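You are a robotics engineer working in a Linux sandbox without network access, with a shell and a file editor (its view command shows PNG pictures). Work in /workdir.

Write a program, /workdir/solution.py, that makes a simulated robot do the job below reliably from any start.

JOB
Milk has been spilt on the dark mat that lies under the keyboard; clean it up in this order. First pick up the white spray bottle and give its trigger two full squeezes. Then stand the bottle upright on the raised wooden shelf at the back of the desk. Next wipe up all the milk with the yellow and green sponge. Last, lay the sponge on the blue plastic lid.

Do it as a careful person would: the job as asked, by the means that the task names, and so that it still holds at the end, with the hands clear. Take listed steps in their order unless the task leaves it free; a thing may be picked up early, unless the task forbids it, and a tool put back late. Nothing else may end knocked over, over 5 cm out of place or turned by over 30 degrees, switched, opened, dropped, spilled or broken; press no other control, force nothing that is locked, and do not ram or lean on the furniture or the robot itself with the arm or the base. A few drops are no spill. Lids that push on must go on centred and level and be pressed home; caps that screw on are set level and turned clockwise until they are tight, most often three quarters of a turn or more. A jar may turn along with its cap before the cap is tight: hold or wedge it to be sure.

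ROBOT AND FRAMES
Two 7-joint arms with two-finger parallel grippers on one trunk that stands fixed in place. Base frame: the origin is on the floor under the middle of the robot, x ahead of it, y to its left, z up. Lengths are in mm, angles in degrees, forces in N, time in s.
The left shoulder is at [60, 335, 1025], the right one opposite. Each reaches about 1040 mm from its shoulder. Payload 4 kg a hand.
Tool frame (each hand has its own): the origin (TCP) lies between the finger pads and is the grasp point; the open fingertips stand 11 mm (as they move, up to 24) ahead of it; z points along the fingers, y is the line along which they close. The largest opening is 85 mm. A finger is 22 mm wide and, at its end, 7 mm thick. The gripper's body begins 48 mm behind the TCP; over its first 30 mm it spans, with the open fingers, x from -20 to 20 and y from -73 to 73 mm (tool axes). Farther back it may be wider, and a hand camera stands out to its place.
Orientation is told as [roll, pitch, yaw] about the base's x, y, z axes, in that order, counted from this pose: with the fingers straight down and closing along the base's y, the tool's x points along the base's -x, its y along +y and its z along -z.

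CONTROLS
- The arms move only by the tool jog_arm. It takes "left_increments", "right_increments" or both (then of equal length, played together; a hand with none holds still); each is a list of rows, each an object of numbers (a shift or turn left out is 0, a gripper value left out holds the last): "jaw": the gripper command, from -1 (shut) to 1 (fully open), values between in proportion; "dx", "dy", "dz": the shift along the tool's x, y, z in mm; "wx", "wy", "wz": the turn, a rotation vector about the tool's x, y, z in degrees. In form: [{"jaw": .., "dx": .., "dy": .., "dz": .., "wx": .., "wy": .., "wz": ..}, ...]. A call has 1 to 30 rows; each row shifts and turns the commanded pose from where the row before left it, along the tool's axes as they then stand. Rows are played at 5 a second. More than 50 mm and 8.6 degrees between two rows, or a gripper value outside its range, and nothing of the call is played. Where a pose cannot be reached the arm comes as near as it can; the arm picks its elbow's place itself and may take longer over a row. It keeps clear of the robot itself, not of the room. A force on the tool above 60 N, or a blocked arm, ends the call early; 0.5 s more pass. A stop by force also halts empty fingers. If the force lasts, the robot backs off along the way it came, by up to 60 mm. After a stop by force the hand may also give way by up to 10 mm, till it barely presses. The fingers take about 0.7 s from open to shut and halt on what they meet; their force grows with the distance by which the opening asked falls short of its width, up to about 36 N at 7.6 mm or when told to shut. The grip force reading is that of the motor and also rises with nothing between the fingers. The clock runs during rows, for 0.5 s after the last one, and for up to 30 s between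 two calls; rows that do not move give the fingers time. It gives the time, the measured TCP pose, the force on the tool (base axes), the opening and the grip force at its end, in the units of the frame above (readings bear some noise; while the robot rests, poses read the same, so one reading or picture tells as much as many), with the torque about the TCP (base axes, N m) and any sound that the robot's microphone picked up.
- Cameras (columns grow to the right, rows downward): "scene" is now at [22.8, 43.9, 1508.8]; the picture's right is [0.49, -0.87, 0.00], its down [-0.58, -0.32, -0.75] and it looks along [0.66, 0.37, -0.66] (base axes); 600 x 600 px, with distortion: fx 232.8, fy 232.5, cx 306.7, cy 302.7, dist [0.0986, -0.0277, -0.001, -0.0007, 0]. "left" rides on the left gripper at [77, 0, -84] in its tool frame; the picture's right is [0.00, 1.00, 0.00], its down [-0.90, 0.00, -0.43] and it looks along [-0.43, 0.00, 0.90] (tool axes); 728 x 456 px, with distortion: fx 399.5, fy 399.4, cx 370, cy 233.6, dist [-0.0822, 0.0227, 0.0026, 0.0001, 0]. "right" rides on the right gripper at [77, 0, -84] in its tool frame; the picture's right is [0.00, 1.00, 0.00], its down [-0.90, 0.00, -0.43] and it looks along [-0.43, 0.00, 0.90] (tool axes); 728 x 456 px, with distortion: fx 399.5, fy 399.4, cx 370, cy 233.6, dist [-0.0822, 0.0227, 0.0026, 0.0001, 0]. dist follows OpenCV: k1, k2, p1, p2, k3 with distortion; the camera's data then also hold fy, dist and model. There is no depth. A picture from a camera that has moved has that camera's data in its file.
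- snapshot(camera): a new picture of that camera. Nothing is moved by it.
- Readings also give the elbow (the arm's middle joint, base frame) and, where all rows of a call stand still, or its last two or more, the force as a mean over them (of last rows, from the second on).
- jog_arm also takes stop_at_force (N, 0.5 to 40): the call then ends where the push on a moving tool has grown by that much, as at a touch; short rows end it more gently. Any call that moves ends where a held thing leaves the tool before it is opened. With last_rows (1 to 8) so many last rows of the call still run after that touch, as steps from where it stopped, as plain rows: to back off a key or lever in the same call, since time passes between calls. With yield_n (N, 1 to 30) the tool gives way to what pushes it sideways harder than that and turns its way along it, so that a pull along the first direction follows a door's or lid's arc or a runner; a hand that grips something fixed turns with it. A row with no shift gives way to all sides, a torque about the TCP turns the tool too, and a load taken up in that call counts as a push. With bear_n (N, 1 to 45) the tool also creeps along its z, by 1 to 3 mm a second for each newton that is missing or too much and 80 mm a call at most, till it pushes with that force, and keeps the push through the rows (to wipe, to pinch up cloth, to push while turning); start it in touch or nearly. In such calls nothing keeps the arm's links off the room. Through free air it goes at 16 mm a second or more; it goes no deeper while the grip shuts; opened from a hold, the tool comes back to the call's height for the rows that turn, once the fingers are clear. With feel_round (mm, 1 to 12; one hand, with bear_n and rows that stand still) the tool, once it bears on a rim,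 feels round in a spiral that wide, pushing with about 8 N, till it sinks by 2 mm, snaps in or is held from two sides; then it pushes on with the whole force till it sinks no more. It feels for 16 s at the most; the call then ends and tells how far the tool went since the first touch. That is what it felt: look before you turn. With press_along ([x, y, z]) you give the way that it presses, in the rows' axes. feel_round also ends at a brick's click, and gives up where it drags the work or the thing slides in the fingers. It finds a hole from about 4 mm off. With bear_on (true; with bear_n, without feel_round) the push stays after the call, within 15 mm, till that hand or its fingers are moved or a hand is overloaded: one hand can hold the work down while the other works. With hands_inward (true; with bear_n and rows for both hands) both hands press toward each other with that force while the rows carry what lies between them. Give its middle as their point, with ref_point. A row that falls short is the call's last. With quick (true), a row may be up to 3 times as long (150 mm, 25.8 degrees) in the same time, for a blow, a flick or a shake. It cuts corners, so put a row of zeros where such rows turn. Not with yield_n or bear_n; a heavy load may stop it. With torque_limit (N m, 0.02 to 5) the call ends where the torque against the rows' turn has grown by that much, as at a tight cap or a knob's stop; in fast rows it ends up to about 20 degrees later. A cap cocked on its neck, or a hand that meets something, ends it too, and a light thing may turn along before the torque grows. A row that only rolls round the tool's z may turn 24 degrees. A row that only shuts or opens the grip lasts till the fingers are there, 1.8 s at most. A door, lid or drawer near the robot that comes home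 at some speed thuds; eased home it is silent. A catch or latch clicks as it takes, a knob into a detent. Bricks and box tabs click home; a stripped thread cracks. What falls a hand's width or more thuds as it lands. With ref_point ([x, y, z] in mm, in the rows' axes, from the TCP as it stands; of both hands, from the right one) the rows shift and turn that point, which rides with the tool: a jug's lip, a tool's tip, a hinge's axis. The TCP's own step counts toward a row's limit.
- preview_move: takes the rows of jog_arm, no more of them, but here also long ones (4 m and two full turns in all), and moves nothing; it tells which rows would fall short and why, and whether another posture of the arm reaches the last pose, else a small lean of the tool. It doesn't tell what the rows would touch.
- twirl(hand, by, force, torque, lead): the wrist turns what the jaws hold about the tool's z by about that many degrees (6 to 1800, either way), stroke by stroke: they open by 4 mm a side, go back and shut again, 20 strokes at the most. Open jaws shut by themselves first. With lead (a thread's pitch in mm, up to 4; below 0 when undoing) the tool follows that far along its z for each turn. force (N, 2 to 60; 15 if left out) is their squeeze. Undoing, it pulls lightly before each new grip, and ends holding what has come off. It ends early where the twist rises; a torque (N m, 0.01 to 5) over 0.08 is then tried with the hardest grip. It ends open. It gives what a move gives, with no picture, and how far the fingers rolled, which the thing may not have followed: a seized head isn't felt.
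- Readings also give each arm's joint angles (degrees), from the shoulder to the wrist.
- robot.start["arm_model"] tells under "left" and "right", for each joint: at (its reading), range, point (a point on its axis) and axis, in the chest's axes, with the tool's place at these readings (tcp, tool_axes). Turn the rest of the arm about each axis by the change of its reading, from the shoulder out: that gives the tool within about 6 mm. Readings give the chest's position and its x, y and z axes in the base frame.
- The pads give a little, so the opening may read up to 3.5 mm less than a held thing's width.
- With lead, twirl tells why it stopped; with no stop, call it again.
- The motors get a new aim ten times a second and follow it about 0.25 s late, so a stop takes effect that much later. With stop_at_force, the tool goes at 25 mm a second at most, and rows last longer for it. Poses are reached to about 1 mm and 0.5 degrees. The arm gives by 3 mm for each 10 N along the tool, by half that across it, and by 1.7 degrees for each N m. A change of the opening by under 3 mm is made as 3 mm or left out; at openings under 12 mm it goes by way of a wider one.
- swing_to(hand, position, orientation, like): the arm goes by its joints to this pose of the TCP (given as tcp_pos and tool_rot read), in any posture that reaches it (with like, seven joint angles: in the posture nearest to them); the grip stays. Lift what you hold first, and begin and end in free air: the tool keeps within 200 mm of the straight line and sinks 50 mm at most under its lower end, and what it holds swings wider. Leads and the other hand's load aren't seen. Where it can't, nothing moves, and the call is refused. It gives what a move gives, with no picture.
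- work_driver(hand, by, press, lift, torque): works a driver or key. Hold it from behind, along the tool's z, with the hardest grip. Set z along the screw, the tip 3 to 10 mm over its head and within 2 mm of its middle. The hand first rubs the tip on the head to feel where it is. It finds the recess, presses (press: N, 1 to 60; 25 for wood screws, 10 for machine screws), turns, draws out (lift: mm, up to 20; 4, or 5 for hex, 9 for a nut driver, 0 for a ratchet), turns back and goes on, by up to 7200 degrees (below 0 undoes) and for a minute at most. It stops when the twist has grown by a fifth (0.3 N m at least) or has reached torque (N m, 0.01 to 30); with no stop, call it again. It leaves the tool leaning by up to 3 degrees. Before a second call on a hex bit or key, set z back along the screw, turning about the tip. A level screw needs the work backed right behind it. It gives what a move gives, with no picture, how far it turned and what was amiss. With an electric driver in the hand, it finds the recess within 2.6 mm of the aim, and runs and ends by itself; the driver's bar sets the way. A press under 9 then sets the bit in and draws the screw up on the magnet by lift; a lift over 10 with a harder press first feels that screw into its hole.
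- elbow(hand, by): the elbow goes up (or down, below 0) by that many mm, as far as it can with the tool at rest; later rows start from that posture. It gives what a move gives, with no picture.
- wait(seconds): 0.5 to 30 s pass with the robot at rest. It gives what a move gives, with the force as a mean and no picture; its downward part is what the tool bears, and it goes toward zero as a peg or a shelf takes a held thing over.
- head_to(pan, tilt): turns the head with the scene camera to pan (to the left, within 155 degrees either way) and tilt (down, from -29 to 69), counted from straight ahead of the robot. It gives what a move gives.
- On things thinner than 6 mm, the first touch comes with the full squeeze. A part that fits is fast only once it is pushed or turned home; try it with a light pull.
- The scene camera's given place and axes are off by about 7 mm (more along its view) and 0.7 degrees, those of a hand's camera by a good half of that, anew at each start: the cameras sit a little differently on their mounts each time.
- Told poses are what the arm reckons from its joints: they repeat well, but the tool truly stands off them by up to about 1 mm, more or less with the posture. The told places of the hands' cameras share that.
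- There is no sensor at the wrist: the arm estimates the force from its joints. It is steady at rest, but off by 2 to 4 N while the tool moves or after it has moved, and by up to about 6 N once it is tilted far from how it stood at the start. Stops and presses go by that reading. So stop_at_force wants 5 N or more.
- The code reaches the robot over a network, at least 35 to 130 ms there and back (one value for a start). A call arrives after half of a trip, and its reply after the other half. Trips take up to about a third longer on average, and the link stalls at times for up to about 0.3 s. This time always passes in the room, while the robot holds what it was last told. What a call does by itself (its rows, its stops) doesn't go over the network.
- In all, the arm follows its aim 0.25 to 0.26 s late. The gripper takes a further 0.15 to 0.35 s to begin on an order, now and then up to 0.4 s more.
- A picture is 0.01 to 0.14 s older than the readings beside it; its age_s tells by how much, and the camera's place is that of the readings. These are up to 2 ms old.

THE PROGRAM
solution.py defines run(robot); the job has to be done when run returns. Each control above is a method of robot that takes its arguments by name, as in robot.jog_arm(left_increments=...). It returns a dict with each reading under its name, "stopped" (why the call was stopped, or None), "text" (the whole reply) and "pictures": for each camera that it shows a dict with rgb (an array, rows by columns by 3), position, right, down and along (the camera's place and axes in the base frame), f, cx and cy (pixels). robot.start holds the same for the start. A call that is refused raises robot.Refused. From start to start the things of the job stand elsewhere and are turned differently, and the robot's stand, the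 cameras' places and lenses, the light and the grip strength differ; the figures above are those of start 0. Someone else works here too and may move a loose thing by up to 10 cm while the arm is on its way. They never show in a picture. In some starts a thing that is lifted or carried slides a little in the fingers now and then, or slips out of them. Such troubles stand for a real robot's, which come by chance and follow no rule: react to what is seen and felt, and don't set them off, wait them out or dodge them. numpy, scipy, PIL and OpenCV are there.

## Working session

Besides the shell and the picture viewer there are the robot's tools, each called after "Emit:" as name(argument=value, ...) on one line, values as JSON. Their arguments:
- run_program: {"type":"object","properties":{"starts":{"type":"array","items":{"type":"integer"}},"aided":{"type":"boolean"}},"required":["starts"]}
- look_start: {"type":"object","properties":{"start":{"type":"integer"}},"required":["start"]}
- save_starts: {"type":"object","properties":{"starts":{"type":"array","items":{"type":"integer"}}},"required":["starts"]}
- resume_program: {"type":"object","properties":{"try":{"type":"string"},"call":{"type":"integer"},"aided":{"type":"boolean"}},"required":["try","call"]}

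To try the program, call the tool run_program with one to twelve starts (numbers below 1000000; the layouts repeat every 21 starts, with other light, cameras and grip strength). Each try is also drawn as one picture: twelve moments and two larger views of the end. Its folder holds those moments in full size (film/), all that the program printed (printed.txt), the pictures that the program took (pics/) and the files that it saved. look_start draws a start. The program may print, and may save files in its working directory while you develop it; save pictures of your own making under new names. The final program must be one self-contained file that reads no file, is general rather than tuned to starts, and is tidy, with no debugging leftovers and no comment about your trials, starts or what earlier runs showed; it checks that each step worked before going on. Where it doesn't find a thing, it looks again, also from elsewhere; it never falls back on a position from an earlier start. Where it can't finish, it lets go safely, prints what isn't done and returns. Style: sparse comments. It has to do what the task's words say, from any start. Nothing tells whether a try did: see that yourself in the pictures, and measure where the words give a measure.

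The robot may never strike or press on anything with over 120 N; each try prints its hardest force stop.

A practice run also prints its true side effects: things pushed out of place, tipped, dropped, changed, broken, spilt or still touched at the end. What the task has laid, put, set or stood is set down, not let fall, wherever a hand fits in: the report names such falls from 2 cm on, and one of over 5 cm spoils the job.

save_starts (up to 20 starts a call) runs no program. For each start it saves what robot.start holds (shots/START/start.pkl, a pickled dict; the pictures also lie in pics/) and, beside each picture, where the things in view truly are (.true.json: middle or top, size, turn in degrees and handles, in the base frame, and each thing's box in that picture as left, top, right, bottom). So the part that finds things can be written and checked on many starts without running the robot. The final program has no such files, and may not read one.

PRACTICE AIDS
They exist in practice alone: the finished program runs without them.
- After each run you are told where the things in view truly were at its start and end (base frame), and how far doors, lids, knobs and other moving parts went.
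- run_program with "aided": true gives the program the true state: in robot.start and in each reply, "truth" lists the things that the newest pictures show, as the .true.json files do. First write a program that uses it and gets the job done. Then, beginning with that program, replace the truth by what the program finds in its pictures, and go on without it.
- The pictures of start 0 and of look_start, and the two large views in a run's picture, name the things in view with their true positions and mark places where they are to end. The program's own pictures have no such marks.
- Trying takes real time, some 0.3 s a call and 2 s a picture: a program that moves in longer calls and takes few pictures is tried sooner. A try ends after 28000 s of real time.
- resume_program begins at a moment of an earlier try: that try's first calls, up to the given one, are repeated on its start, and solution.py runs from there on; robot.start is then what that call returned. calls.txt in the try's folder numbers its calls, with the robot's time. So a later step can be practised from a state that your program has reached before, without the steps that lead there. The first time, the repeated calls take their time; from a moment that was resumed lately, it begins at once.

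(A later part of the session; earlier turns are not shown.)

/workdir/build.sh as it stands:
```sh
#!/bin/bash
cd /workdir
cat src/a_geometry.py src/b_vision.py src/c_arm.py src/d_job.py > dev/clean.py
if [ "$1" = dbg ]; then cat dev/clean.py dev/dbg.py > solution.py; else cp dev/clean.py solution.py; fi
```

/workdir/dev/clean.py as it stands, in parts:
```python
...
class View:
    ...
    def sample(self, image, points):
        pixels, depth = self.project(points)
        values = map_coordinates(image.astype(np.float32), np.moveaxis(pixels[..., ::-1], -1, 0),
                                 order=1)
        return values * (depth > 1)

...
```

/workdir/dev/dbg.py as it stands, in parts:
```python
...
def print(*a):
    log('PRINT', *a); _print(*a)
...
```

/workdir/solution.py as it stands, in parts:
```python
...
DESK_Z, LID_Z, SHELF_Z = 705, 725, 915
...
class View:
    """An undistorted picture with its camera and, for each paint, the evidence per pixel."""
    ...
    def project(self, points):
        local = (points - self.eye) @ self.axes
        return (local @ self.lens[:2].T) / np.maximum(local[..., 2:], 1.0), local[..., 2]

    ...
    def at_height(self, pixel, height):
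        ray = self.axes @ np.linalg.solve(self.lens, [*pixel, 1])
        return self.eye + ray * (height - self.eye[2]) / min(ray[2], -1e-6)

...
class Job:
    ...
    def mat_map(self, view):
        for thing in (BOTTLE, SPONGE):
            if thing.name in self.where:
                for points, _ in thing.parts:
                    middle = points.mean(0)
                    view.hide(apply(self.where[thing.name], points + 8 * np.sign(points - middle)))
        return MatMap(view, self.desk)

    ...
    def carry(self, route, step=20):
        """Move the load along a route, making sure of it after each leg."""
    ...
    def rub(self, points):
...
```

Emit:
run_program(starts=[3012,3013,3014,3015,3016,3017,3018,3019,3020,3021,3022,3023])

```text
start 3012: the program ran to its end; ended at 222 s after 113 calls; force stops 0; side effects: none; picture: runs/023_start3012/film.png
truly, at the start (base frame, mm): spray bottle middle [710.0, 272.0, 840.0], turned -9.0 degrees; spray bottle trigger middle [674.0, 278.0, 930.0], turned to -0.0 degrees (shut 0.0, open 20.0); sponge middle [560.0, 163.0, 721.0]; box lid middle [509.0, 410.0, 717.0], turned 45.0 degrees
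truly, at the end (base frame, mm): spray bottle middle [874.0, 620.0, 1050.0], turned 124.0 degrees; spray bottle trigger middle [895.0, 590.0, 1140.0], turned to -0.0 degrees (shut 0.0, open 20.0); desk shelf top [884.0, 615.0, 915.0], turned -45.0 degrees; sponge middle [534.0, 392.0, 741.0]; box lid middle [509.0, 410.0, 717.0], turned 45.0 degrees
truly, parts that move: spray bottle trigger turns from 0 (shut) to 20 (open) degrees: -0 at the start, -0 to 20 on the way, -0 at the end; loudspeaker volume knob turns from 0 (shut) to 270 (open) degrees: 0 at the start, 0 to 0 on the way, 0 at the end; control key slides from 0 (shut) to 4 (open) mm: -0 at the start, -0 to -0 on the way, -0 at the end; shift key slides from 0 (shut) to 4 (open) mm: -0 at the start, -0 to -0 on the way, -0 at the end; function key slides from 0 (shut) to 4 (open) mm: -0 at the start, -0 to -0 on the way, -0 at the end; letter j key slides from 0 (shut) to 4 (open) mm: -0 at the start, -0 to -0 on the way, -0 at the end; letter u key slides from 0 (shut) to 4 (open) mm: -0 at the start, -0 to -0 on the way, -0 at the end; letter i key slides from 0 (shut) to 4 (open) mm: -0 at the start, -0 to -0 on the way, -0 at the end

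start 3013: the program ran to its end; ended at 230 s after 117 calls; force stops 0; side effects: none; picture: runs/023_start3013/film.png
truly, at the start (base frame, mm): spray bottle middle [769.0, 514.0, 840.0], turned -166.0 degrees; spray bottle trigger middle [804.0, 523.0, 930.0], turned to -0.0 degrees (shut 0.0, open 20.0); desk shelf top [813.0, 828.0, 915.0], turned -45.0 degrees; sponge middle [706.0, 372.0, 721.0]; box lid middle [438.0, 622.0, 717.0], turned 45.0 degrees
truly, at the end (base frame, mm): spray bottle middle [770.0, 807.0, 1050.0], turned -143.0 degrees; sponge middle [484.0, 572.0, 741.0]; box lid middle [438.0, 622.0, 717.0], turned 45.0 degrees
truly, parts that move: spray bottle trigger turns from 0 (shut) to 20 (open) degrees: -0 at the start, -0 to 20 on the way, -0 at the end; loudspeaker volume knob turns from 0 (shut) to 270 (open) degrees: 0 at the start, 0 to 0 on the way, 0 at the end; control key slides from 0 (shut) to 4 (open) mm: -0 at the start, -0 to -0 on the way, -0 at the end; shift key slides from 0 (shut) to 4 (open) mm: -0 at the start, -0 to -0 on the way, -0 at the end; function key slides from 0 (shut) to 4 (open) mm: -0 at the start, -0 to -0 on the way, -0 at the end; caps lock key slides from 0 (shut) to 4 (open) mm: -0 at the start, -0 to -0 on the way, -0 at the end; tab key slides from 0 (shut) to 4 (open) mm: -0 at the start, -0 to -0 on the way, -0 at the end; letter z key slides from 0 (shut) to 4 (open) mm: -0 at the start, -0 to -0 on the way, -0 at the end

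start 3014: the program ran to its end; ended at 236 s after 118 calls; force stops 0; side effects: none; picture: runs/023_start3014/film.png
truly, at the start (base frame, mm): spray bottle middle [658.0, 346.0, 840.0], turned 90.0 degrees; spray bottle trigger middle [658.0, 309.0, 930.0], turned to -0.0 degrees (shut 0.0, open 20.0); desk shelf top [849.0, 721.0, 915.0], turned -45.0 degrees; sponge middle [537.0, 232.0, 721.0]; box lid middle [474.0, 516.0, 717.0], turned 45.0 degrees
truly, at the end (base frame, mm): spray bottle middle [821.0, 706.0, 1050.0], turned 167.0 degrees; spray bottle trigger middle [856.0, 698.0, 1140.0], turned to -0.0 degrees (shut 0.0, open 20.0); sponge middle [523.0, 465.0, 741.0]; box lid middle [474.0, 516.0, 717.0], turned 45.0 degrees
truly, parts that move: spray bottle trigger turns from 0 (shut) to 20 (open) degrees: -0 at the start, -0 to 20 on the way, -0 at the end; loudspeaker volume knob turns from 0 (shut) to 270 (open) degrees: 0 at the start, 0 to 0 on the way, 0 at the end; control key slides from 0 (shut) to 4 (open) mm: -0 at the start, -0 to -0 on the way, -0 at the end; shift key slides from 0 (shut) to 4 (open) mm: -0 at the start, -0 to -0 on the way, -0 at the end; function key slides from 0 (shut) to 4 (open) mm: -0 at the start, -0 to -0 on the way, -0 at the end; alt key slides from 0 (shut) to 4 (open) mm: -0 at the start, -0 to -0 on the way, -0 at the end; caps lock key slides from 0 (shut) to 4 (open) mm: -0 at the start, -0 to -0 on the way, -0 at the end; space key slides from 0 (shut) to 4 (open) mm: -0 at the start, -0 to -0 on the way, -0 at the end

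start 3015: the program ran to its end; ended at 256 s after 131 calls; force stops 0; side effects: none; picture: runs/023_start3015/film.png
truly, at the start (base frame, mm): spray bottle middle [516.0, 177.0, 840.0], turned -19.0 degrees; spray bottle trigger middle [481.0, 189.0, 930.0], turned to -0.0 degrees (shut 0.0, open 20.0); desk shelf top [848.0, 651.0, 915.0], turned -45.0 degrees; sponge middle [634.0, 297.0, 721.0]; box lid middle [474.0, 446.0, 717.0], turned 45.0 degrees
truly, at the end (base frame, mm): spray bottle middle [833.0, 661.0, 1050.0], turned -174.0 degrees; spray bottle trigger middle [869.0, 666.0, 1140.0], turned to -0.0 degrees (shut 0.0, open 20.0); desk shelf top [848.0, 651.0, 915.0], turned -45.0 degrees; sponge middle [497.0, 419.0, 741.0]; box lid middle [474.0, 446.0, 717.0], turned 45.0 degrees
truly, parts that move: spray bottle trigger turns from 0 (shut) to 20 (open) degrees: -0 at the start, -0 to 20 on the way, -0 at the end; second alt key slides from 0 (shut) to 4 (open) mm: -0 at the start, -0 to -0 on the way, -0 at the end; space key slides from 0 (shut) to 4 (open) mm: -0 at the start, -0 to -0 on the way, -0 at the end; menu key slides from 0 (shut) to 4 (open) mm: -0 at the start, -0 to -0 on the way, -0 at the end; second control key slides from 0 (shut) to 4 (open) mm: -0 at the start, -0 to -0 on the way, -0 at the end; comma key slides from 0 (shut) to 4 (open) mm: -0 at the start, -0 to -0 on the way, -0 at the end; letter m key slides from 0 (shut) to 4 (open) mm: -0 at the start, -0 to -0 on the way, -0 at the end; dot key slides from 0 (shut) to 4 (open) mm: -0 at the start, -0 to -0 on the way, -0 at the end

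start 3016: the program ran to its end; ended at 261 s after 132 calls; force stops 0; side effects: none; picture: runs/023_start3016/film.png
truly, at the start (base frame, mm): spray bottle middle [797.0, 341.0, 840.0], turned 72.0 degrees; spray bottle trigger middle [786.0, 306.0, 930.0], turned to -0.0 degrees (shut 0.0, open 20.0); desk shelf top [848.0, 651.0, 915.0], turned -45.0 degrees; sponge middle [611.0, 307.0, 721.0]; box lid middle [474.0, 446.0, 717.0], turned 45.0 degrees
truly, at the end (base frame, mm): spray bottle middle [829.0, 647.0, 1050.0], turned 167.0 degrees; spray bottle trigger middle [865.0, 639.0, 1140.0], turned to -0.0 degrees (shut 0.0, open 20.0); sponge middle [522.0, 397.0, 741.0]; box lid middle [473.0, 446.0, 717.0], turned 45.0 degrees
truly, parts that move: spray bottle trigger turns from 0 (shut) to 20 (open) degrees: -0 at the start, -0 to 20 on the way, -0 at the end; control key slides from 0 (shut) to 4 (open) mm: -0 at the start, -0 to -0 on the way, -0 at the end; function key slides from 0 (shut) to 4 (open) mm: -0 at the start, -0 to -0 on the way, -0 at the end; shift key slides from 0 (shut) to 4 (open) mm: -0 at the start, -0 to -0 on the way, -0 at the end; caps lock key slides from 0 (shut) to 4 (open) mm: -0 at the start, -0 to -0 on the way, -0 at the end; alt key slides from 0 (shut) to 4 (open) mm: -0 at the start, -0 to -0 on the way, -0 at the end; letter z key slides from 0 (shut) to 4 (open) mm: -0 at the start, -0 to -0 on the way, -0 at the end; tab key slides from 0 (shut) to 4 (open) mm: -0 at the start, -0 to -0 on the way, -0 at the end

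start 3017: the program ran to its end; ended at 264 s after 136 calls; force stops 0; side effects: none; picture: runs/023_start3017/film.png
truly, at the start (base frame, mm): spray bottle middle [732.0, 312.0, 840.0], turned 75.0 degrees; spray bottle trigger middle [722.0, 276.0, 930.0], turned to -0.0 degrees (shut 0.0, open 20.0); desk shelf top [884.0, 616.0, 915.0], turned -45.0 degrees; sponge middle [599.0, 110.0, 721.0]; box lid middle [509.0, 410.0, 717.0], turned 45.0 degrees
truly, at the end (base frame, mm): spray bottle middle [864.0, 621.0, 1050.0], turned -167.0 degrees; sponge middle [506.0, 359.0, 741.0]; box lid middle [509.0, 410.0, 717.0], turned 45.0 degrees
truly, parts that move: spray bottle trigger turns from 0 (shut) to 20 (open) degrees: -0 at the start, -0 to 20 on the way, -0 at the end; loudspeaker volume knob turns from 0 (shut) to 270 (open) degrees: 0 at the start, 0 to 0 on the way, 0 at the end; control key slides from 0 (shut) to 4 (open) mm: -0 at the start, -0 to -0 on the way, -0 at the end; shift key slides from 0 (shut) to 4 (open) mm: -0 at the start, -0 to -0 on the way, -0 at the end; caps lock key slides from 0 (shut) to 4 (open) mm: -0 at the start, -0 to -0 on the way, -0 at the end; tab key slides from 0 (shut) to 4 (open) mm: -0 at the start, -0 to -0 on the way, -0 at the end; tick key slides from 0 (shut) to 4 (open) mm: -0 at the start, -0 to -0 on the way, -0 at the end; function key slides from 0 (shut) to 4 (open) mm: -0 at the start, -0 to -0 on the way, -0 at the end

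start 3018: the program ran to its end; ended at 259 s after 132 calls; force stops 0; side effects: none; picture: runs/023_start3018/film.png
truly, at the start (base frame, mm): spray bottle middle [610.0, 171.0, 840.0], turned 53.0 degrees; spray bottle trigger middle [588.0, 142.0, 930.0], turned to -0.0 degrees (shut 0.0, open 20.0); sponge middle [729.0, 239.0, 721.0]; box lid middle [509.0, 410.0, 717.0], turned 45.0 degrees
truly, at the end (base frame, mm): spray bottle middle [860.0, 605.0, 1050.0], turned -176.0 degrees; spray bottle trigger middle [897.0, 608.0, 1140.0], turned to -0.0 degrees (shut 0.0, open 20.0); sponge middle [535.0, 384.0, 741.0]; box lid middle [509.0, 410.0, 717.0], turned 45.0 degrees
truly, parts that move: spray bottle trigger turns from 0 (shut) to 20 (open) degrees: -0 at the start, -0 to 20 on the way, -0 at the end; space key slides from 0 (shut) to 4 (open) mm: -0 at the start, -0 to -0 on the way, -0 at the end; second alt key slides from 0 (shut) to 4 (open) mm: -0 at the start, -0 to -0 on the way, -0 at the end; menu key slides from 0 (shut) to 4 (open) mm: -0 at the start, -0 to -0 on the way, -0 at the end; alt key slides from 0 (shut) to 4 (open) mm: -0 at the start, -0 to -0 on the way, -0 at the end; letter m key slides from 0 (shut) to 4 (open) mm: -0 at the start, -0 to -0 on the way, -0 at the end; letter n key slides from 0 (shut) to 4 (open) mm: -0 at the start, -0 to -0 on the way, -0 at the end; comma key slides from 0 (shut) to 4 (open) mm: -0 at the start, -0 to -0 on the way, -0 at the end

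start 3019: the program ran to its end; ended at 238 s after 122 calls; force stops 0; side effects: none; picture: runs/023_start3019/film.png
truly, at the start (base frame, mm): spray bottle middle [667.0, 280.0, 840.0], turned -28.0 degrees; spray bottle trigger middle [635.0, 298.0, 930.0], turned to -0.0 degrees (shut 0.0, open 20.0); sponge middle [513.0, 210.0, 721.0]; box lid middle [474.0, 516.0, 717.0], turned 45.0 degrees
truly, at the end (base frame, mm): spray bottle middle [821.0, 709.0, 1050.0], turned 170.0 degrees; spray bottle trigger middle [857.0, 703.0, 1140.0], turned to -0.0 degrees (shut 0.0, open 20.0); sponge middle [520.0, 469.0, 741.0]; box lid middle [474.0, 516.0, 717.0], turned 45.0 degrees
truly, parts that move: spray bottle trigger turns from 0 (shut) to 20 (open) degrees: -0 at the start, -0 to 20 on the way, -0 at the end; loudspeaker volume knob turns from 0 (shut) to 270 (open) degrees: 0 at the start, 0 to 0 on the way, 0 at the end; control key slides from 0 (shut) to 4 (open) mm: -0 at the start, -0 to -0 on the way, -0 at the end; shift key slides from 0 (shut) to 4 (open) mm: -0 at the start, -0 to -0 on the way, -0 at the end; function key slides from 0 (shut) to 4 (open) mm: -0 at the start, -0 to -0 on the way, -0 at the end; caps lock key slides from 0 (shut) to 4 (open) mm: -0 at the start, -0 to -0 on the way, -0 at the end; tab key slides from 0 (shut) to 4 (open) mm: -0 at the start, -0 to -0 on the way, -0 at the end; alt key slides from 0 (shut) to 4 (open) mm: -0 at the start, -0 to -0 on the way, -0 at the end

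start 3020: the program ran to its end; ended at 229 s after 119 calls; force stops 0; side effects: none; picture: runs/023_start3020/film.png
truly, at the start (base frame, mm): spray bottle middle [767.0, 392.0, 840.0], turned 62.0 degrees; spray bottle trigger middle [750.0, 360.0, 930.0], turned to -0.0 degrees (shut 0.0, open 20.0); desk shelf top [848.0, 651.0, 915.0], turned -45.0 degrees; sponge middle [552.0, 148.0, 721.0]; box lid middle [474.0, 446.0, 717.0], turned 45.0 degrees
truly, at the end (base frame, mm): spray bottle middle [838.0, 657.0, 1050.0], turned 145.0 degrees; spray bottle trigger middle [868.0, 636.0, 1140.0], turned to -0.0 degrees (shut 0.0, open 20.0); desk shelf top [848.0, 651.0, 915.0], turned -45.0 degrees; sponge middle [523.0, 396.0, 741.0]; box lid middle [474.0, 446.0, 717.0], turned 45.0 degrees
truly, parts that move: spray bottle trigger turns from 0 (shut) to 20 (open) degrees: -0 at the start, -0 to 20 on the way, -0 at the end; loudspeaker volume knob turns from 0 (shut) to 270 (open) degrees: 0 at the start, 0 to 0 on the way, 0 at the end; control key slides from 0 (shut) to 4 (open) mm: -0 at the start, -0 to -0 on the way, -0 at the end; shift key slides from 0 (shut) to 4 (open) mm: -0 at the start, -0 to -0 on the way, -0 at the end; function key slides from 0 (shut) to 4 (open) mm: -0 at the start, -0 to -0 on the way, -0 at the end; alt key slides from 0 (shut) to 4 (open) mm: -0 at the start, -0 to -0 on the way, -0 at the end; caps lock key slides from 0 (shut) to 4 (open) mm: -0 at the start, -0 to -0 on the way, -0 at the end; letter z key slides from 0 (shut) to 4 (open) mm: -0 at the start, -0 to -0 on the way, -0 at the end

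start 3021: the program ran to its end; ended at 241 s after 121 calls; force stops 0; side effects: none; picture: runs/023_start3021/film.png
truly, at the start (base frame, mm): spray bottle middle [752.0, 343.0, 840.0], turned -27.0 degrees; spray bottle trigger middle [719.0, 360.0, 930.0], turned to -0.0 degrees (shut 0.0, open 20.0); sponge middle [588.0, 178.0, 721.0]; box lid middle [509.0, 481.0, 717.0], turned 45.0 degrees
truly, at the end (base frame, mm): spray bottle middle [831.0, 653.0, 1050.0], turned 124.0 degrees; spray bottle trigger middle [852.0, 623.0, 1140.0], turned to -0.0 degrees (shut 0.0, open 20.0); sponge middle [529.0, 454.0, 741.0]; box lid middle [509.0, 481.0, 717.0], turned 45.0 degrees
truly, parts that move: spray bottle trigger turns from 0 (shut) to 20 (open) degrees: -0 at the start, -0 to 20 on the way, -0 at the end; shift key slides from 0 (shut) to 4 (open) mm: -0 at the start, -0 to -0 on the way, -0 at the end; space key slides from 0 (shut) to 4 (open) mm: -0 at the start, -0 to -0 on the way, -0 at the end; second alt key slides from 0 (shut) to 4 (open) mm: -0 at the start, -0 to -0 on the way, -0 at the end; menu key slides from 0 (shut) to 4 (open) mm: -0 at the start, -0 to -0 on the way, -0 at the end; second shift key slides from 0 (shut) to 4 (open) mm: -0 at the start, -0 to -0 on the way, -0 at the end; second control key slides from 0 (shut) to 4 (open) mm: -0 at the start, -0 to -0 on the way, -0 at the end; enter key slides from 0 (shut) to 4 (open) mm: -0 at the start, -0 to -0 on the way, -0 at the end

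start 3022: the program ran to its end; ended at 224 s after 115 calls; force stops 0; side effects: none; picture: runs/023_start3022/film.png
truly, at the start (base frame, mm): spray bottle middle [530.0, 227.0, 840.0], turned 156.0 degrees; spray bottle trigger middle [563.0, 212.0, 930.0], turned to -0.0 degrees (shut 0.0, open 20.0); desk shelf top [848.0, 722.0, 915.0], turned -45.0 degrees; sponge middle [752.0, 331.0, 721.0]; box lid middle [474.0, 516.0, 717.0], turned 45.0 degrees
truly, at the end (base frame, mm): spray bottle middle [811.0, 718.0, 1050.0], turned -154.0 degrees; sponge middle [520.0, 468.0, 741.0]; box lid middle [474.0, 516.0, 717.0], turned 45.0 degrees
truly, parts that move: spray bottle trigger turns from 0 (shut) to 20 (open) degrees: -0 at the start, -0 to 20 on the way, -0 at the end; control key slides from 0 (shut) to 4 (open) mm: -0 at the start, -0 to -0 on the way, -0 at the end; function key slides from 0 (shut) to 4 (open) mm: -0 at the start, -0 to -0 on the way, -0 at the end; shift key slides from 0 (shut) to 4 (open) mm: -0 at the start, -0 to -0 on the way, -0 at the end; alt key slides from 0 (shut) to 4 (open) mm: -0 at the start, -0 to -0 on the way, -0 at the end; caps lock key slides from 0 (shut) to 4 (open) mm: -0 at the start, -0 to -0 on the way, -0 at the end; letter z key slides from 0 (shut) to 4 (open) mm: -0 at the start, -0 to -0 on the way, -0 at the end; letter a key slides from 0 (shut) to 4 (open) mm: -0 at the start, -0 to -0 on the way, -0 at the end

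start 3023: the program ran to its end; ended at 248 s after 130 calls; force stops 0; side effects: none; picture: runs/023_start3023/film.png
truly, at the start (base frame, mm): spray bottle middle [341.0, -770.0, 840.0], turned 165.0 degrees; spray bottle trigger middle [376.0, -779.0, 930.0], turned to -0.0 degrees (shut 0.0, open 20.0); desk shelf top [686.0, -884.0, 915.0], turned -135.0 degrees; sponge middle [145.0, -552.0, 721.0]; box lid middle [481.0, -509.0, 717.0], turned -45.0 degrees
truly, at the end (base frame, mm): spray bottle middle [687.0, -864.0, 1050.0], turned 113.0 degrees; spray bottle trigger middle [701.0, -897.0, 1140.0], turned to -0.0 degrees (shut 0.0, open 20.0); sponge middle [405.0, -539.0, 742.0]; box lid middle [481.0, -509.0, 717.0], turned -45.0 degrees
truly, parts that move: spray bottle trigger turns from 0 (shut) to 20 (open) degrees: -0 at the start, -0 to 20 on the way, -0 at the end; loudspeaker volume knob turns from 0 (shut) to 270 (open) degrees: 0 at the start, 0 to 0 on the way, 0 at the end; control key slides from 0 (shut) to 4 (open) mm: -0 at the start, -0 to -0 on the way, -0 at the end; shift key slides from 0 (shut) to 4 (open) mm: -0 at the start, -0 to -0 on the way, -0 at the end; function key slides from 0 (shut) to 4 (open) mm: -0 at the start, -0 to -0 on the way, -0 at the end; caps lock key slides from 0 (shut) to 4 (open) mm: -0 at the start, -0 to -0 on the way, -0 at the end; tab key slides from 0 (shut) to 4 (open) mm: -0 at the start, -0 to -0 on the way, -0 at the end; letter z key slides from 0 (shut) to 4 (open) mm: -0 at the start, -0 to -0 on the way, -0 at the end
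```

```bash
cd /workdir; wc -c runs/02[23]_*/printed.txt | tail -30 | awk '$1>0'; python3 - <<'EOF'
import glob
from PIL import Image, ImageDraw
for tag in ('022','023'):
    runs = sorted(glob.glob(f'runs/{tag}_*'))
    w,h=400,270
    W=Image.new('RGB',(w*4,h*6))
    for k,r in enumerate(runs):
        ps=sorted(glob.glob(r+'/pics/*.png'))
        for j,p in enumerate((ps[-7],ps[-6])):
            im=Image.open(p).convert('RGB').crop((114,0,614,338)).resize((w,h),Image.LANCZOS)
            ImageDraw.Draw(im).text((4,4),r[-4:]+' '+p.split('/')[-1],fill=(255,255,0))
            W.paste(im,(((k%2)*2+j)*w,(k//2)*h))
    W.save(f'pics/final_{tag}.png')
EOF
```

```text
(no output)
```

View /workdir/pics/final_022.png

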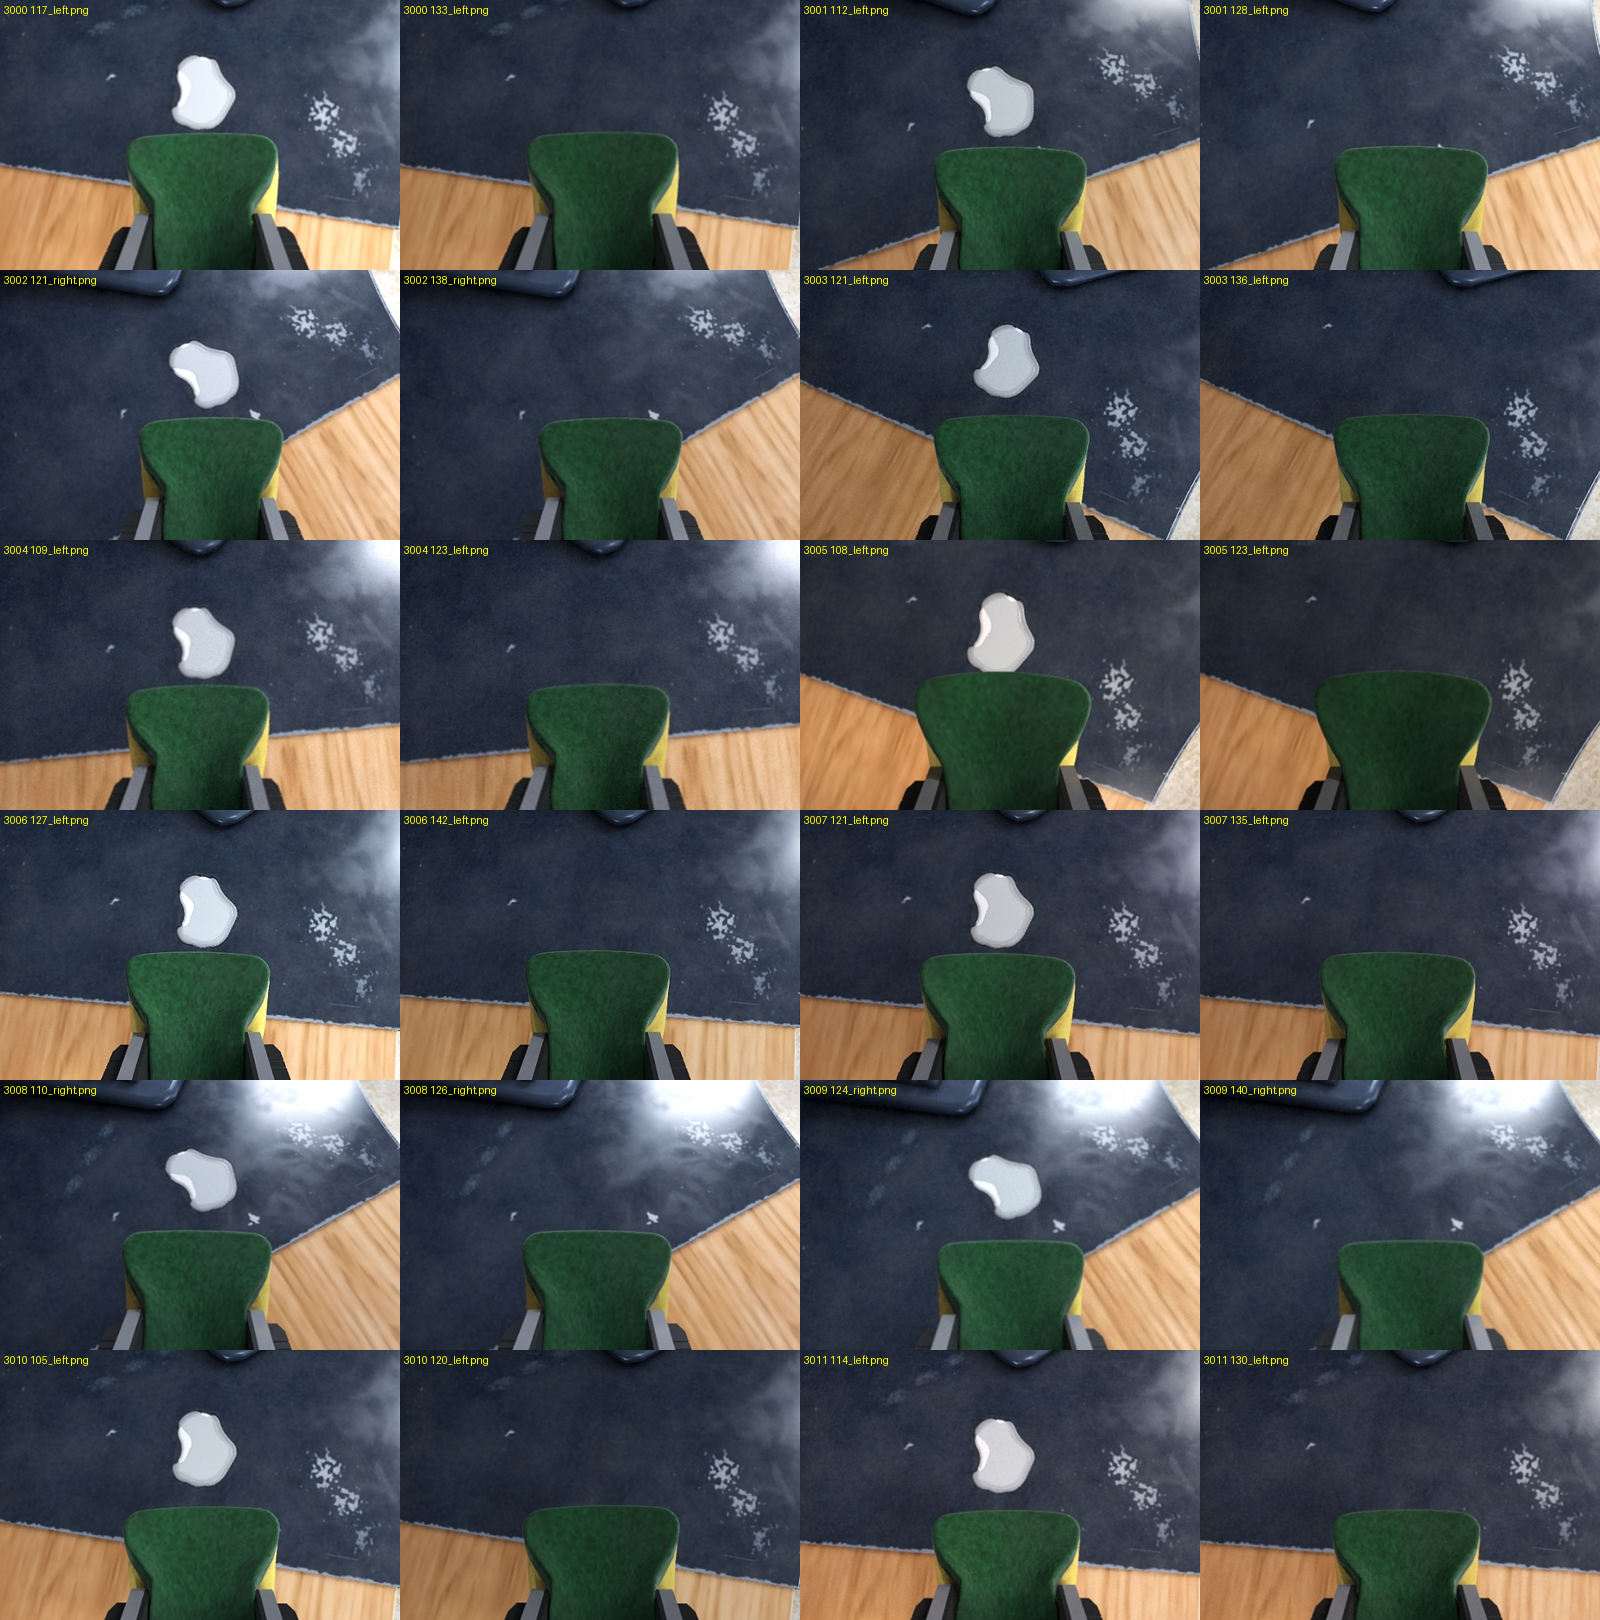

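View /workdir/pics/final_023.png

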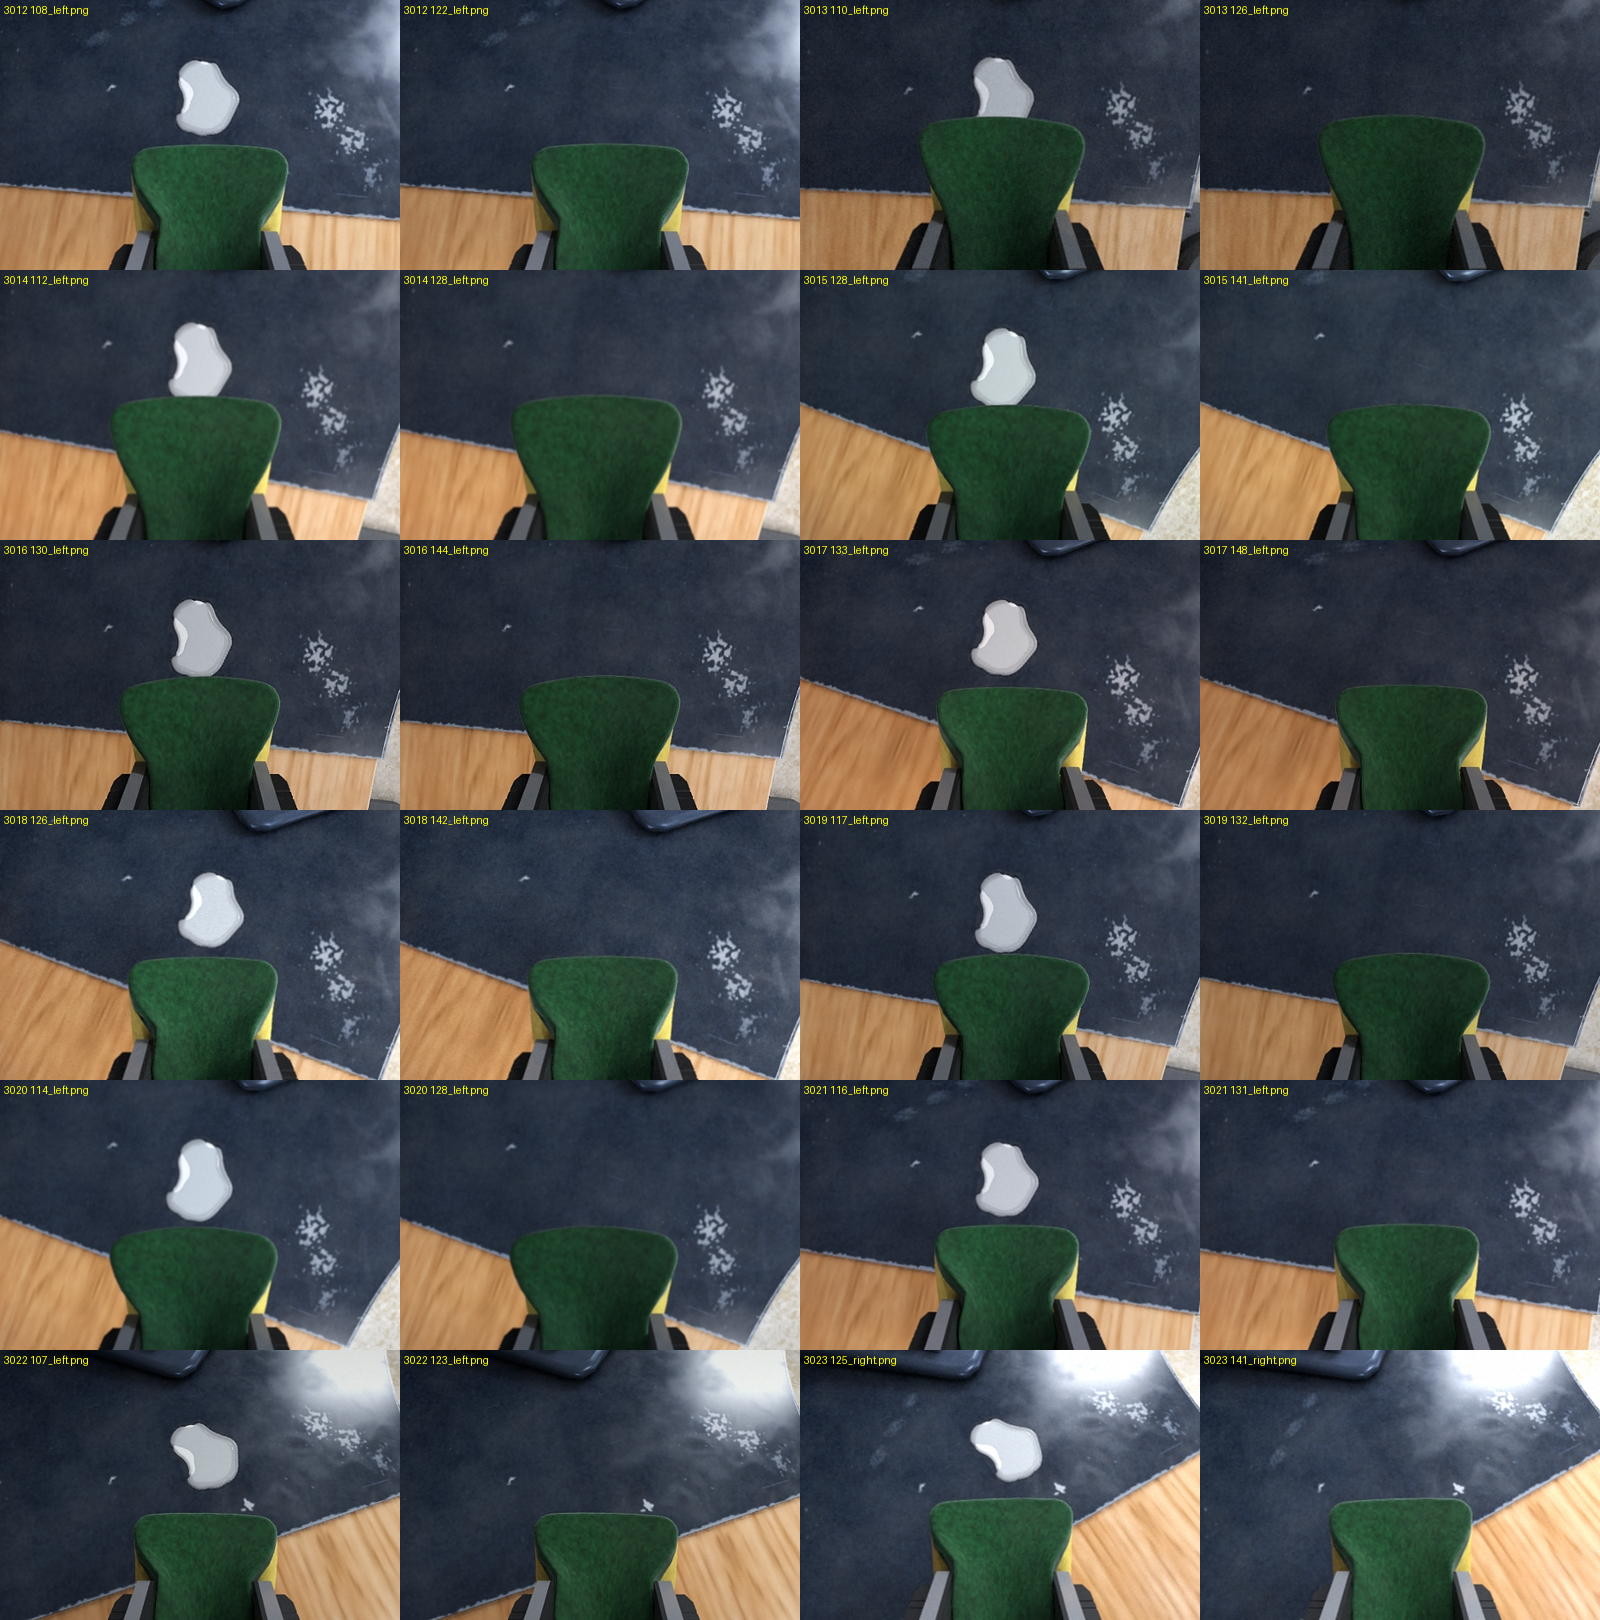

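```bash
cd /workdir; cp solution.py dev/final_clean.py; cat >> solution.py <<'EOF'


_wipe = Job.wipe


def _wipe_flecks(self):
    _wipe(self)
    hand = self.holder
    lookout = hand.pose
    view = hand.view()
    m = self.mat_map(view)
    pale = m.seen & (m.shade > 110)
    centre = view.at_height((114 + 335 * 1.25, 125 * 1.25), DESK_Z + 1)
    points = m.points[pale & (np.linalg.norm(m.points - centre, axis=-1) < 35)]
    print('flecks', len(points), points.mean(0))
    self.rub(points)
    self.carry([lookout], 30)
    hand.view()


Job.wipe = _wipe_flecks
EOF
python3 - <<'EOF'
import glob
from PIL import Image
fs=[]
for s in ('022_start3005','023_start3013','023_start3014'):
    im=Image.open(f'/workdir/runs/{s}/film.png'); print(im.size)
    fs.append(sorted(glob.glob(f'/workdir/runs/{s}/film/*.png'))[-1]); print(Image.open(fs[-1]).size)
EOF
```

```text
(1280, 1000)
(640, 400)
(1280, 1000)
(640, 400)
(1280, 1000)
(640, 400)
```

Emit:
run_program(starts=[3012], aided=true)

```text
start 3012: the program ran to its end; ended at 257 s after 128 calls; force stops 0; side effects: none; picture: runs/024_start3012/film.png
truly, at the start (base frame, mm): spray bottle middle [710.0, 272.0, 840.0], turned -9.0 degrees; spray bottle trigger middle [674.0, 278.0, 930.0], turned to -0.0 degrees (shut 0.0, open 20.0); sponge middle [560.0, 163.0, 721.0]; box lid middle [509.0, 410.0, 717.0], turned 45.0 degrees
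truly, at the end (base frame, mm): spray bottle middle [853.0, 635.0, 1050.0], turned 99.0 degrees; spray bottle trigger middle [858.0, 599.0, 1140.0], turned to -0.0 degrees (shut 0.0, open 20.0); sponge middle [534.0, 392.0, 741.0]; box lid middle [509.0, 410.0, 717.0], turned 45.0 degrees
truly, parts that move: spray bottle trigger turns from 0 (shut) to 20 (open) degrees: -0 at the start, -0 to 20 on the way, -0 at the end; loudspeaker volume knob turns from 0 (shut) to 270 (open) degrees: 0 at the start, 0 to 0 on the way, 0 at the end; control key slides from 0 (shut) to 4 (open) mm: -0 at the start, -0 to -0 on the way, -0 at the end; shift key slides from 0 (shut) to 4 (open) mm: -0 at the start, -0 to -0 on the way, -0 at the end; letter j key slides from 0 (shut) to 4 (open) mm: -0 at the start, -0 to -0 on the way, -0 at the end; letter u key slides from 0 (shut) to 4 (open) mm: -0 at the start, -0 to -0 on the way, -0 at the end; letter i key slides from 0 (shut) to 4 (open) mm: -0 at the start, -0 to -0 on the way, -0 at the end; eight key slides from 0 (shut) to 4 (open) mm: -0 at the start, -0 to -0 on the way, -0 at the end
flecks 546 [729.88545623 -80.0184867  706.        ]
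```

View /workdir/runs/023_start3013/film.png

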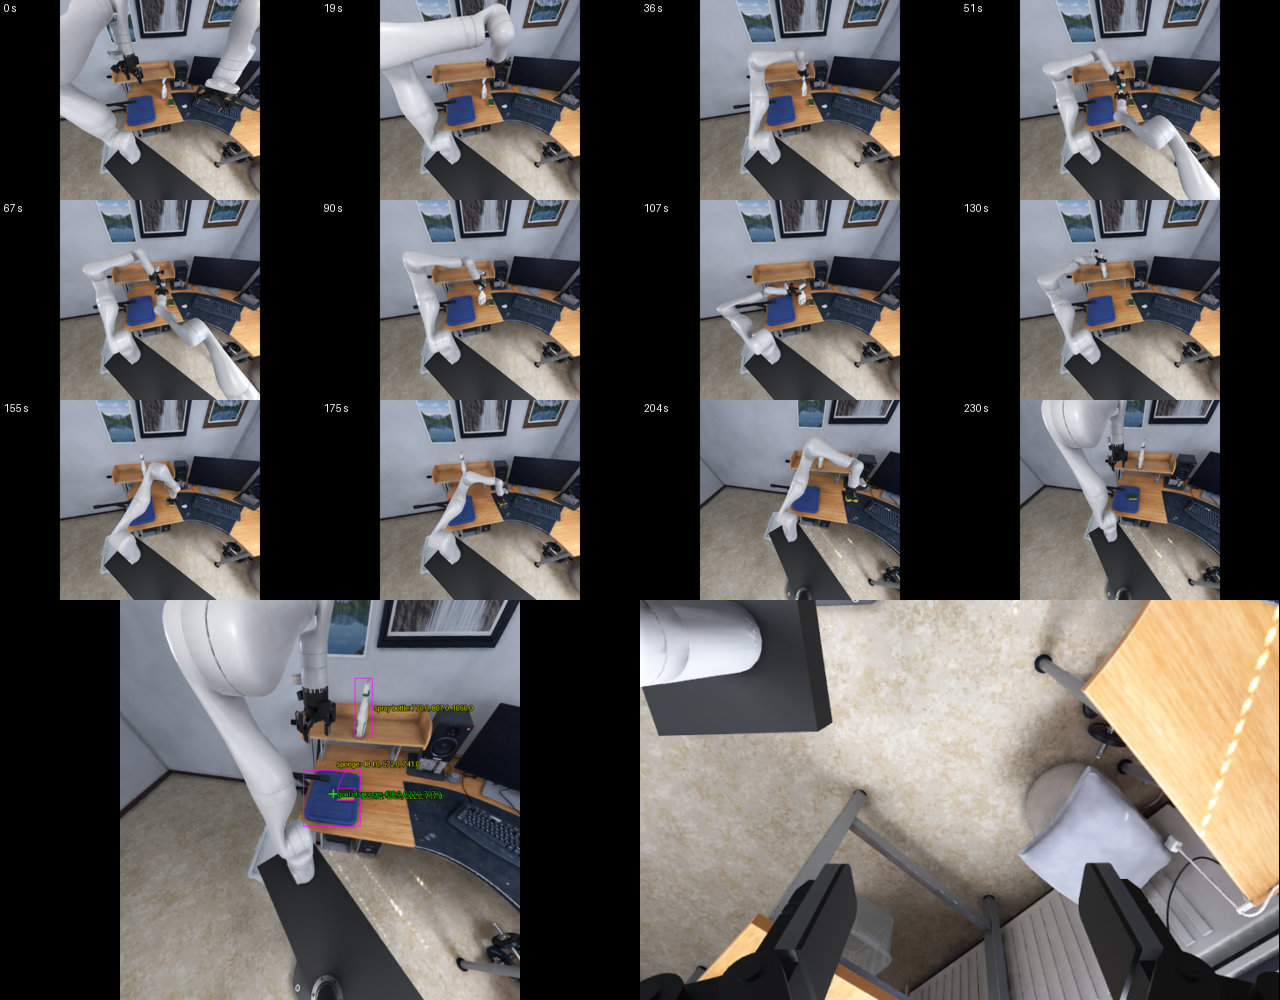

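```bash
cd /workdir; ./build.sh; md5sum solution.py dev/final_clean.py runs/022_start3000/solution.py runs/023_start3023/solution.py; python3 - <<'EOF'
import glob, json, numpy as np
from PIL import Image, ImageDraw
import importlib.util
spec=importlib.util.spec_from_file_location('s','/workdir/solution.py'); S=importlib.util.module_from_spec(spec); spec.loader.exec_module(S)
def load(p):
    d=json.load(open(p[:-4]+'.json')); d['rgb']=np.array(Image.open(p).convert('RGB')); return d
W=Image.new('RGB',(1500,760))
ps=sorted(glob.glob('runs/024_start3012/pics/*.png'))
for j,p in enumerate((ps[-9],ps[-7],ps[-6])):
    im=Image.open(p).convert('RGB').crop((114,0,614,338)); ImageDraw.Draw(im).text((4,4),p.split('/')[-1],fill=(255,255,0)); W.paste(im,(j*500,0))
for j,r in enumerate(('022_start3005','023_start3013','023_start3014')):
    ps=sorted(glob.glob(f'runs/{r}/pics/*.png'))
    before=S.View(load(ps[-7])); c=before.at_height((366,125),706)
    v=S.View(load(ps[-1])); px,_=v.project(c)
    x,y=px.astype(int); im=Image.fromarray(v.rgb).crop((x-50,y-42,x+50,y+42)).resize((500,420),Image.BICUBIC)
    d=ImageDraw.Draw(im); d.ellipse((190,150,310,270),outline=(255,0,0)); d.text((4,4),r+' '+ps[-1].split('/')[-1],fill=(255,255,0)); W.paste(im,(j*500,340))
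W.save('pics/m.png')
EOF
```

```text
3863a555e9dbf73b264511ed3642e04b  solution.py
3863a555e9dbf73b264511ed3642e04b  dev/final_clean.py
3863a555e9dbf73b264511ed3642e04b  runs/022_start3000/solution.py
3863a555e9dbf73b264511ed3642e04b  runs/023_start3023/solution.py
```

View /workdir/pics/m.png

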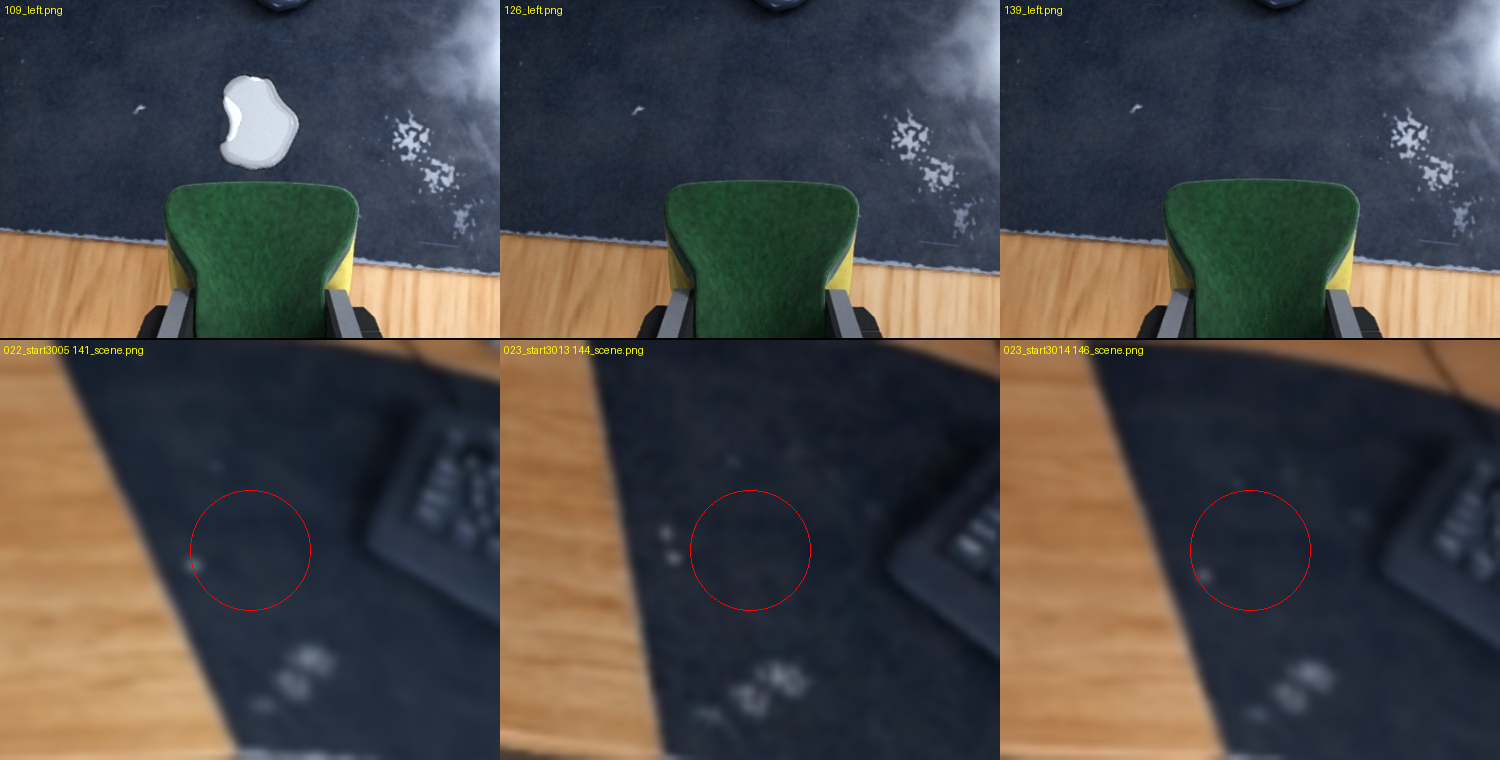

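```bash
cd /workdir; cat > dev/topdown.py <<'EOF'
import glob, json, sys, numpy as np
from PIL import Image, ImageDraw
import importlib.util
spec=importlib.util.spec_from_file_location('s','/workdir/dev/final_clean.py'); S=importlib.util.module_from_spec(spec); spec.loader.exec_module(S)
def load(p):
    d=json.load(open(p[:-4]+'.json')); d['rgb']=np.array(Image.open(p).convert('RGB')); return d
r=sys.argv[1]
ps=sorted(glob.glob(f'/workdir/runs/{r}/pics/*.png'))
before=S.View(load(ps[-7])); c=before.at_height((366,125),706)
xs,ys=np.meshgrid(np.arange(150,-150,-1.),np.arange(150,-150,-1.),indexing='ij')
pts=c+np.stack([xs,ys,0*xs],-1)
tiles=[]
for p in ps:
    v=S.View(load(p))
    if v.sample(v.open,pts[100:200,100:200]).mean()<0.6: continue
    im=Image.fromarray(np.stack([v.sample(v.rgb[...,k],pts) for k in range(3)],-1).astype(np.uint8))
    ImageDraw.Draw(im).text((4,4),p.split('/')[-1],fill=(255,255,0)); tiles.append(im)
W=Image.new('RGB',(1500,300*((len(tiles)+4)//5)))
for k,t in enumerate(tiles): W.paste(t,((k%5)*300,(k//5)*300))
W.save('/workdir/pics/m.png'); print(len(tiles))
EOF
python3 dev/topdown.py 023_start3013
```

```text
17
```

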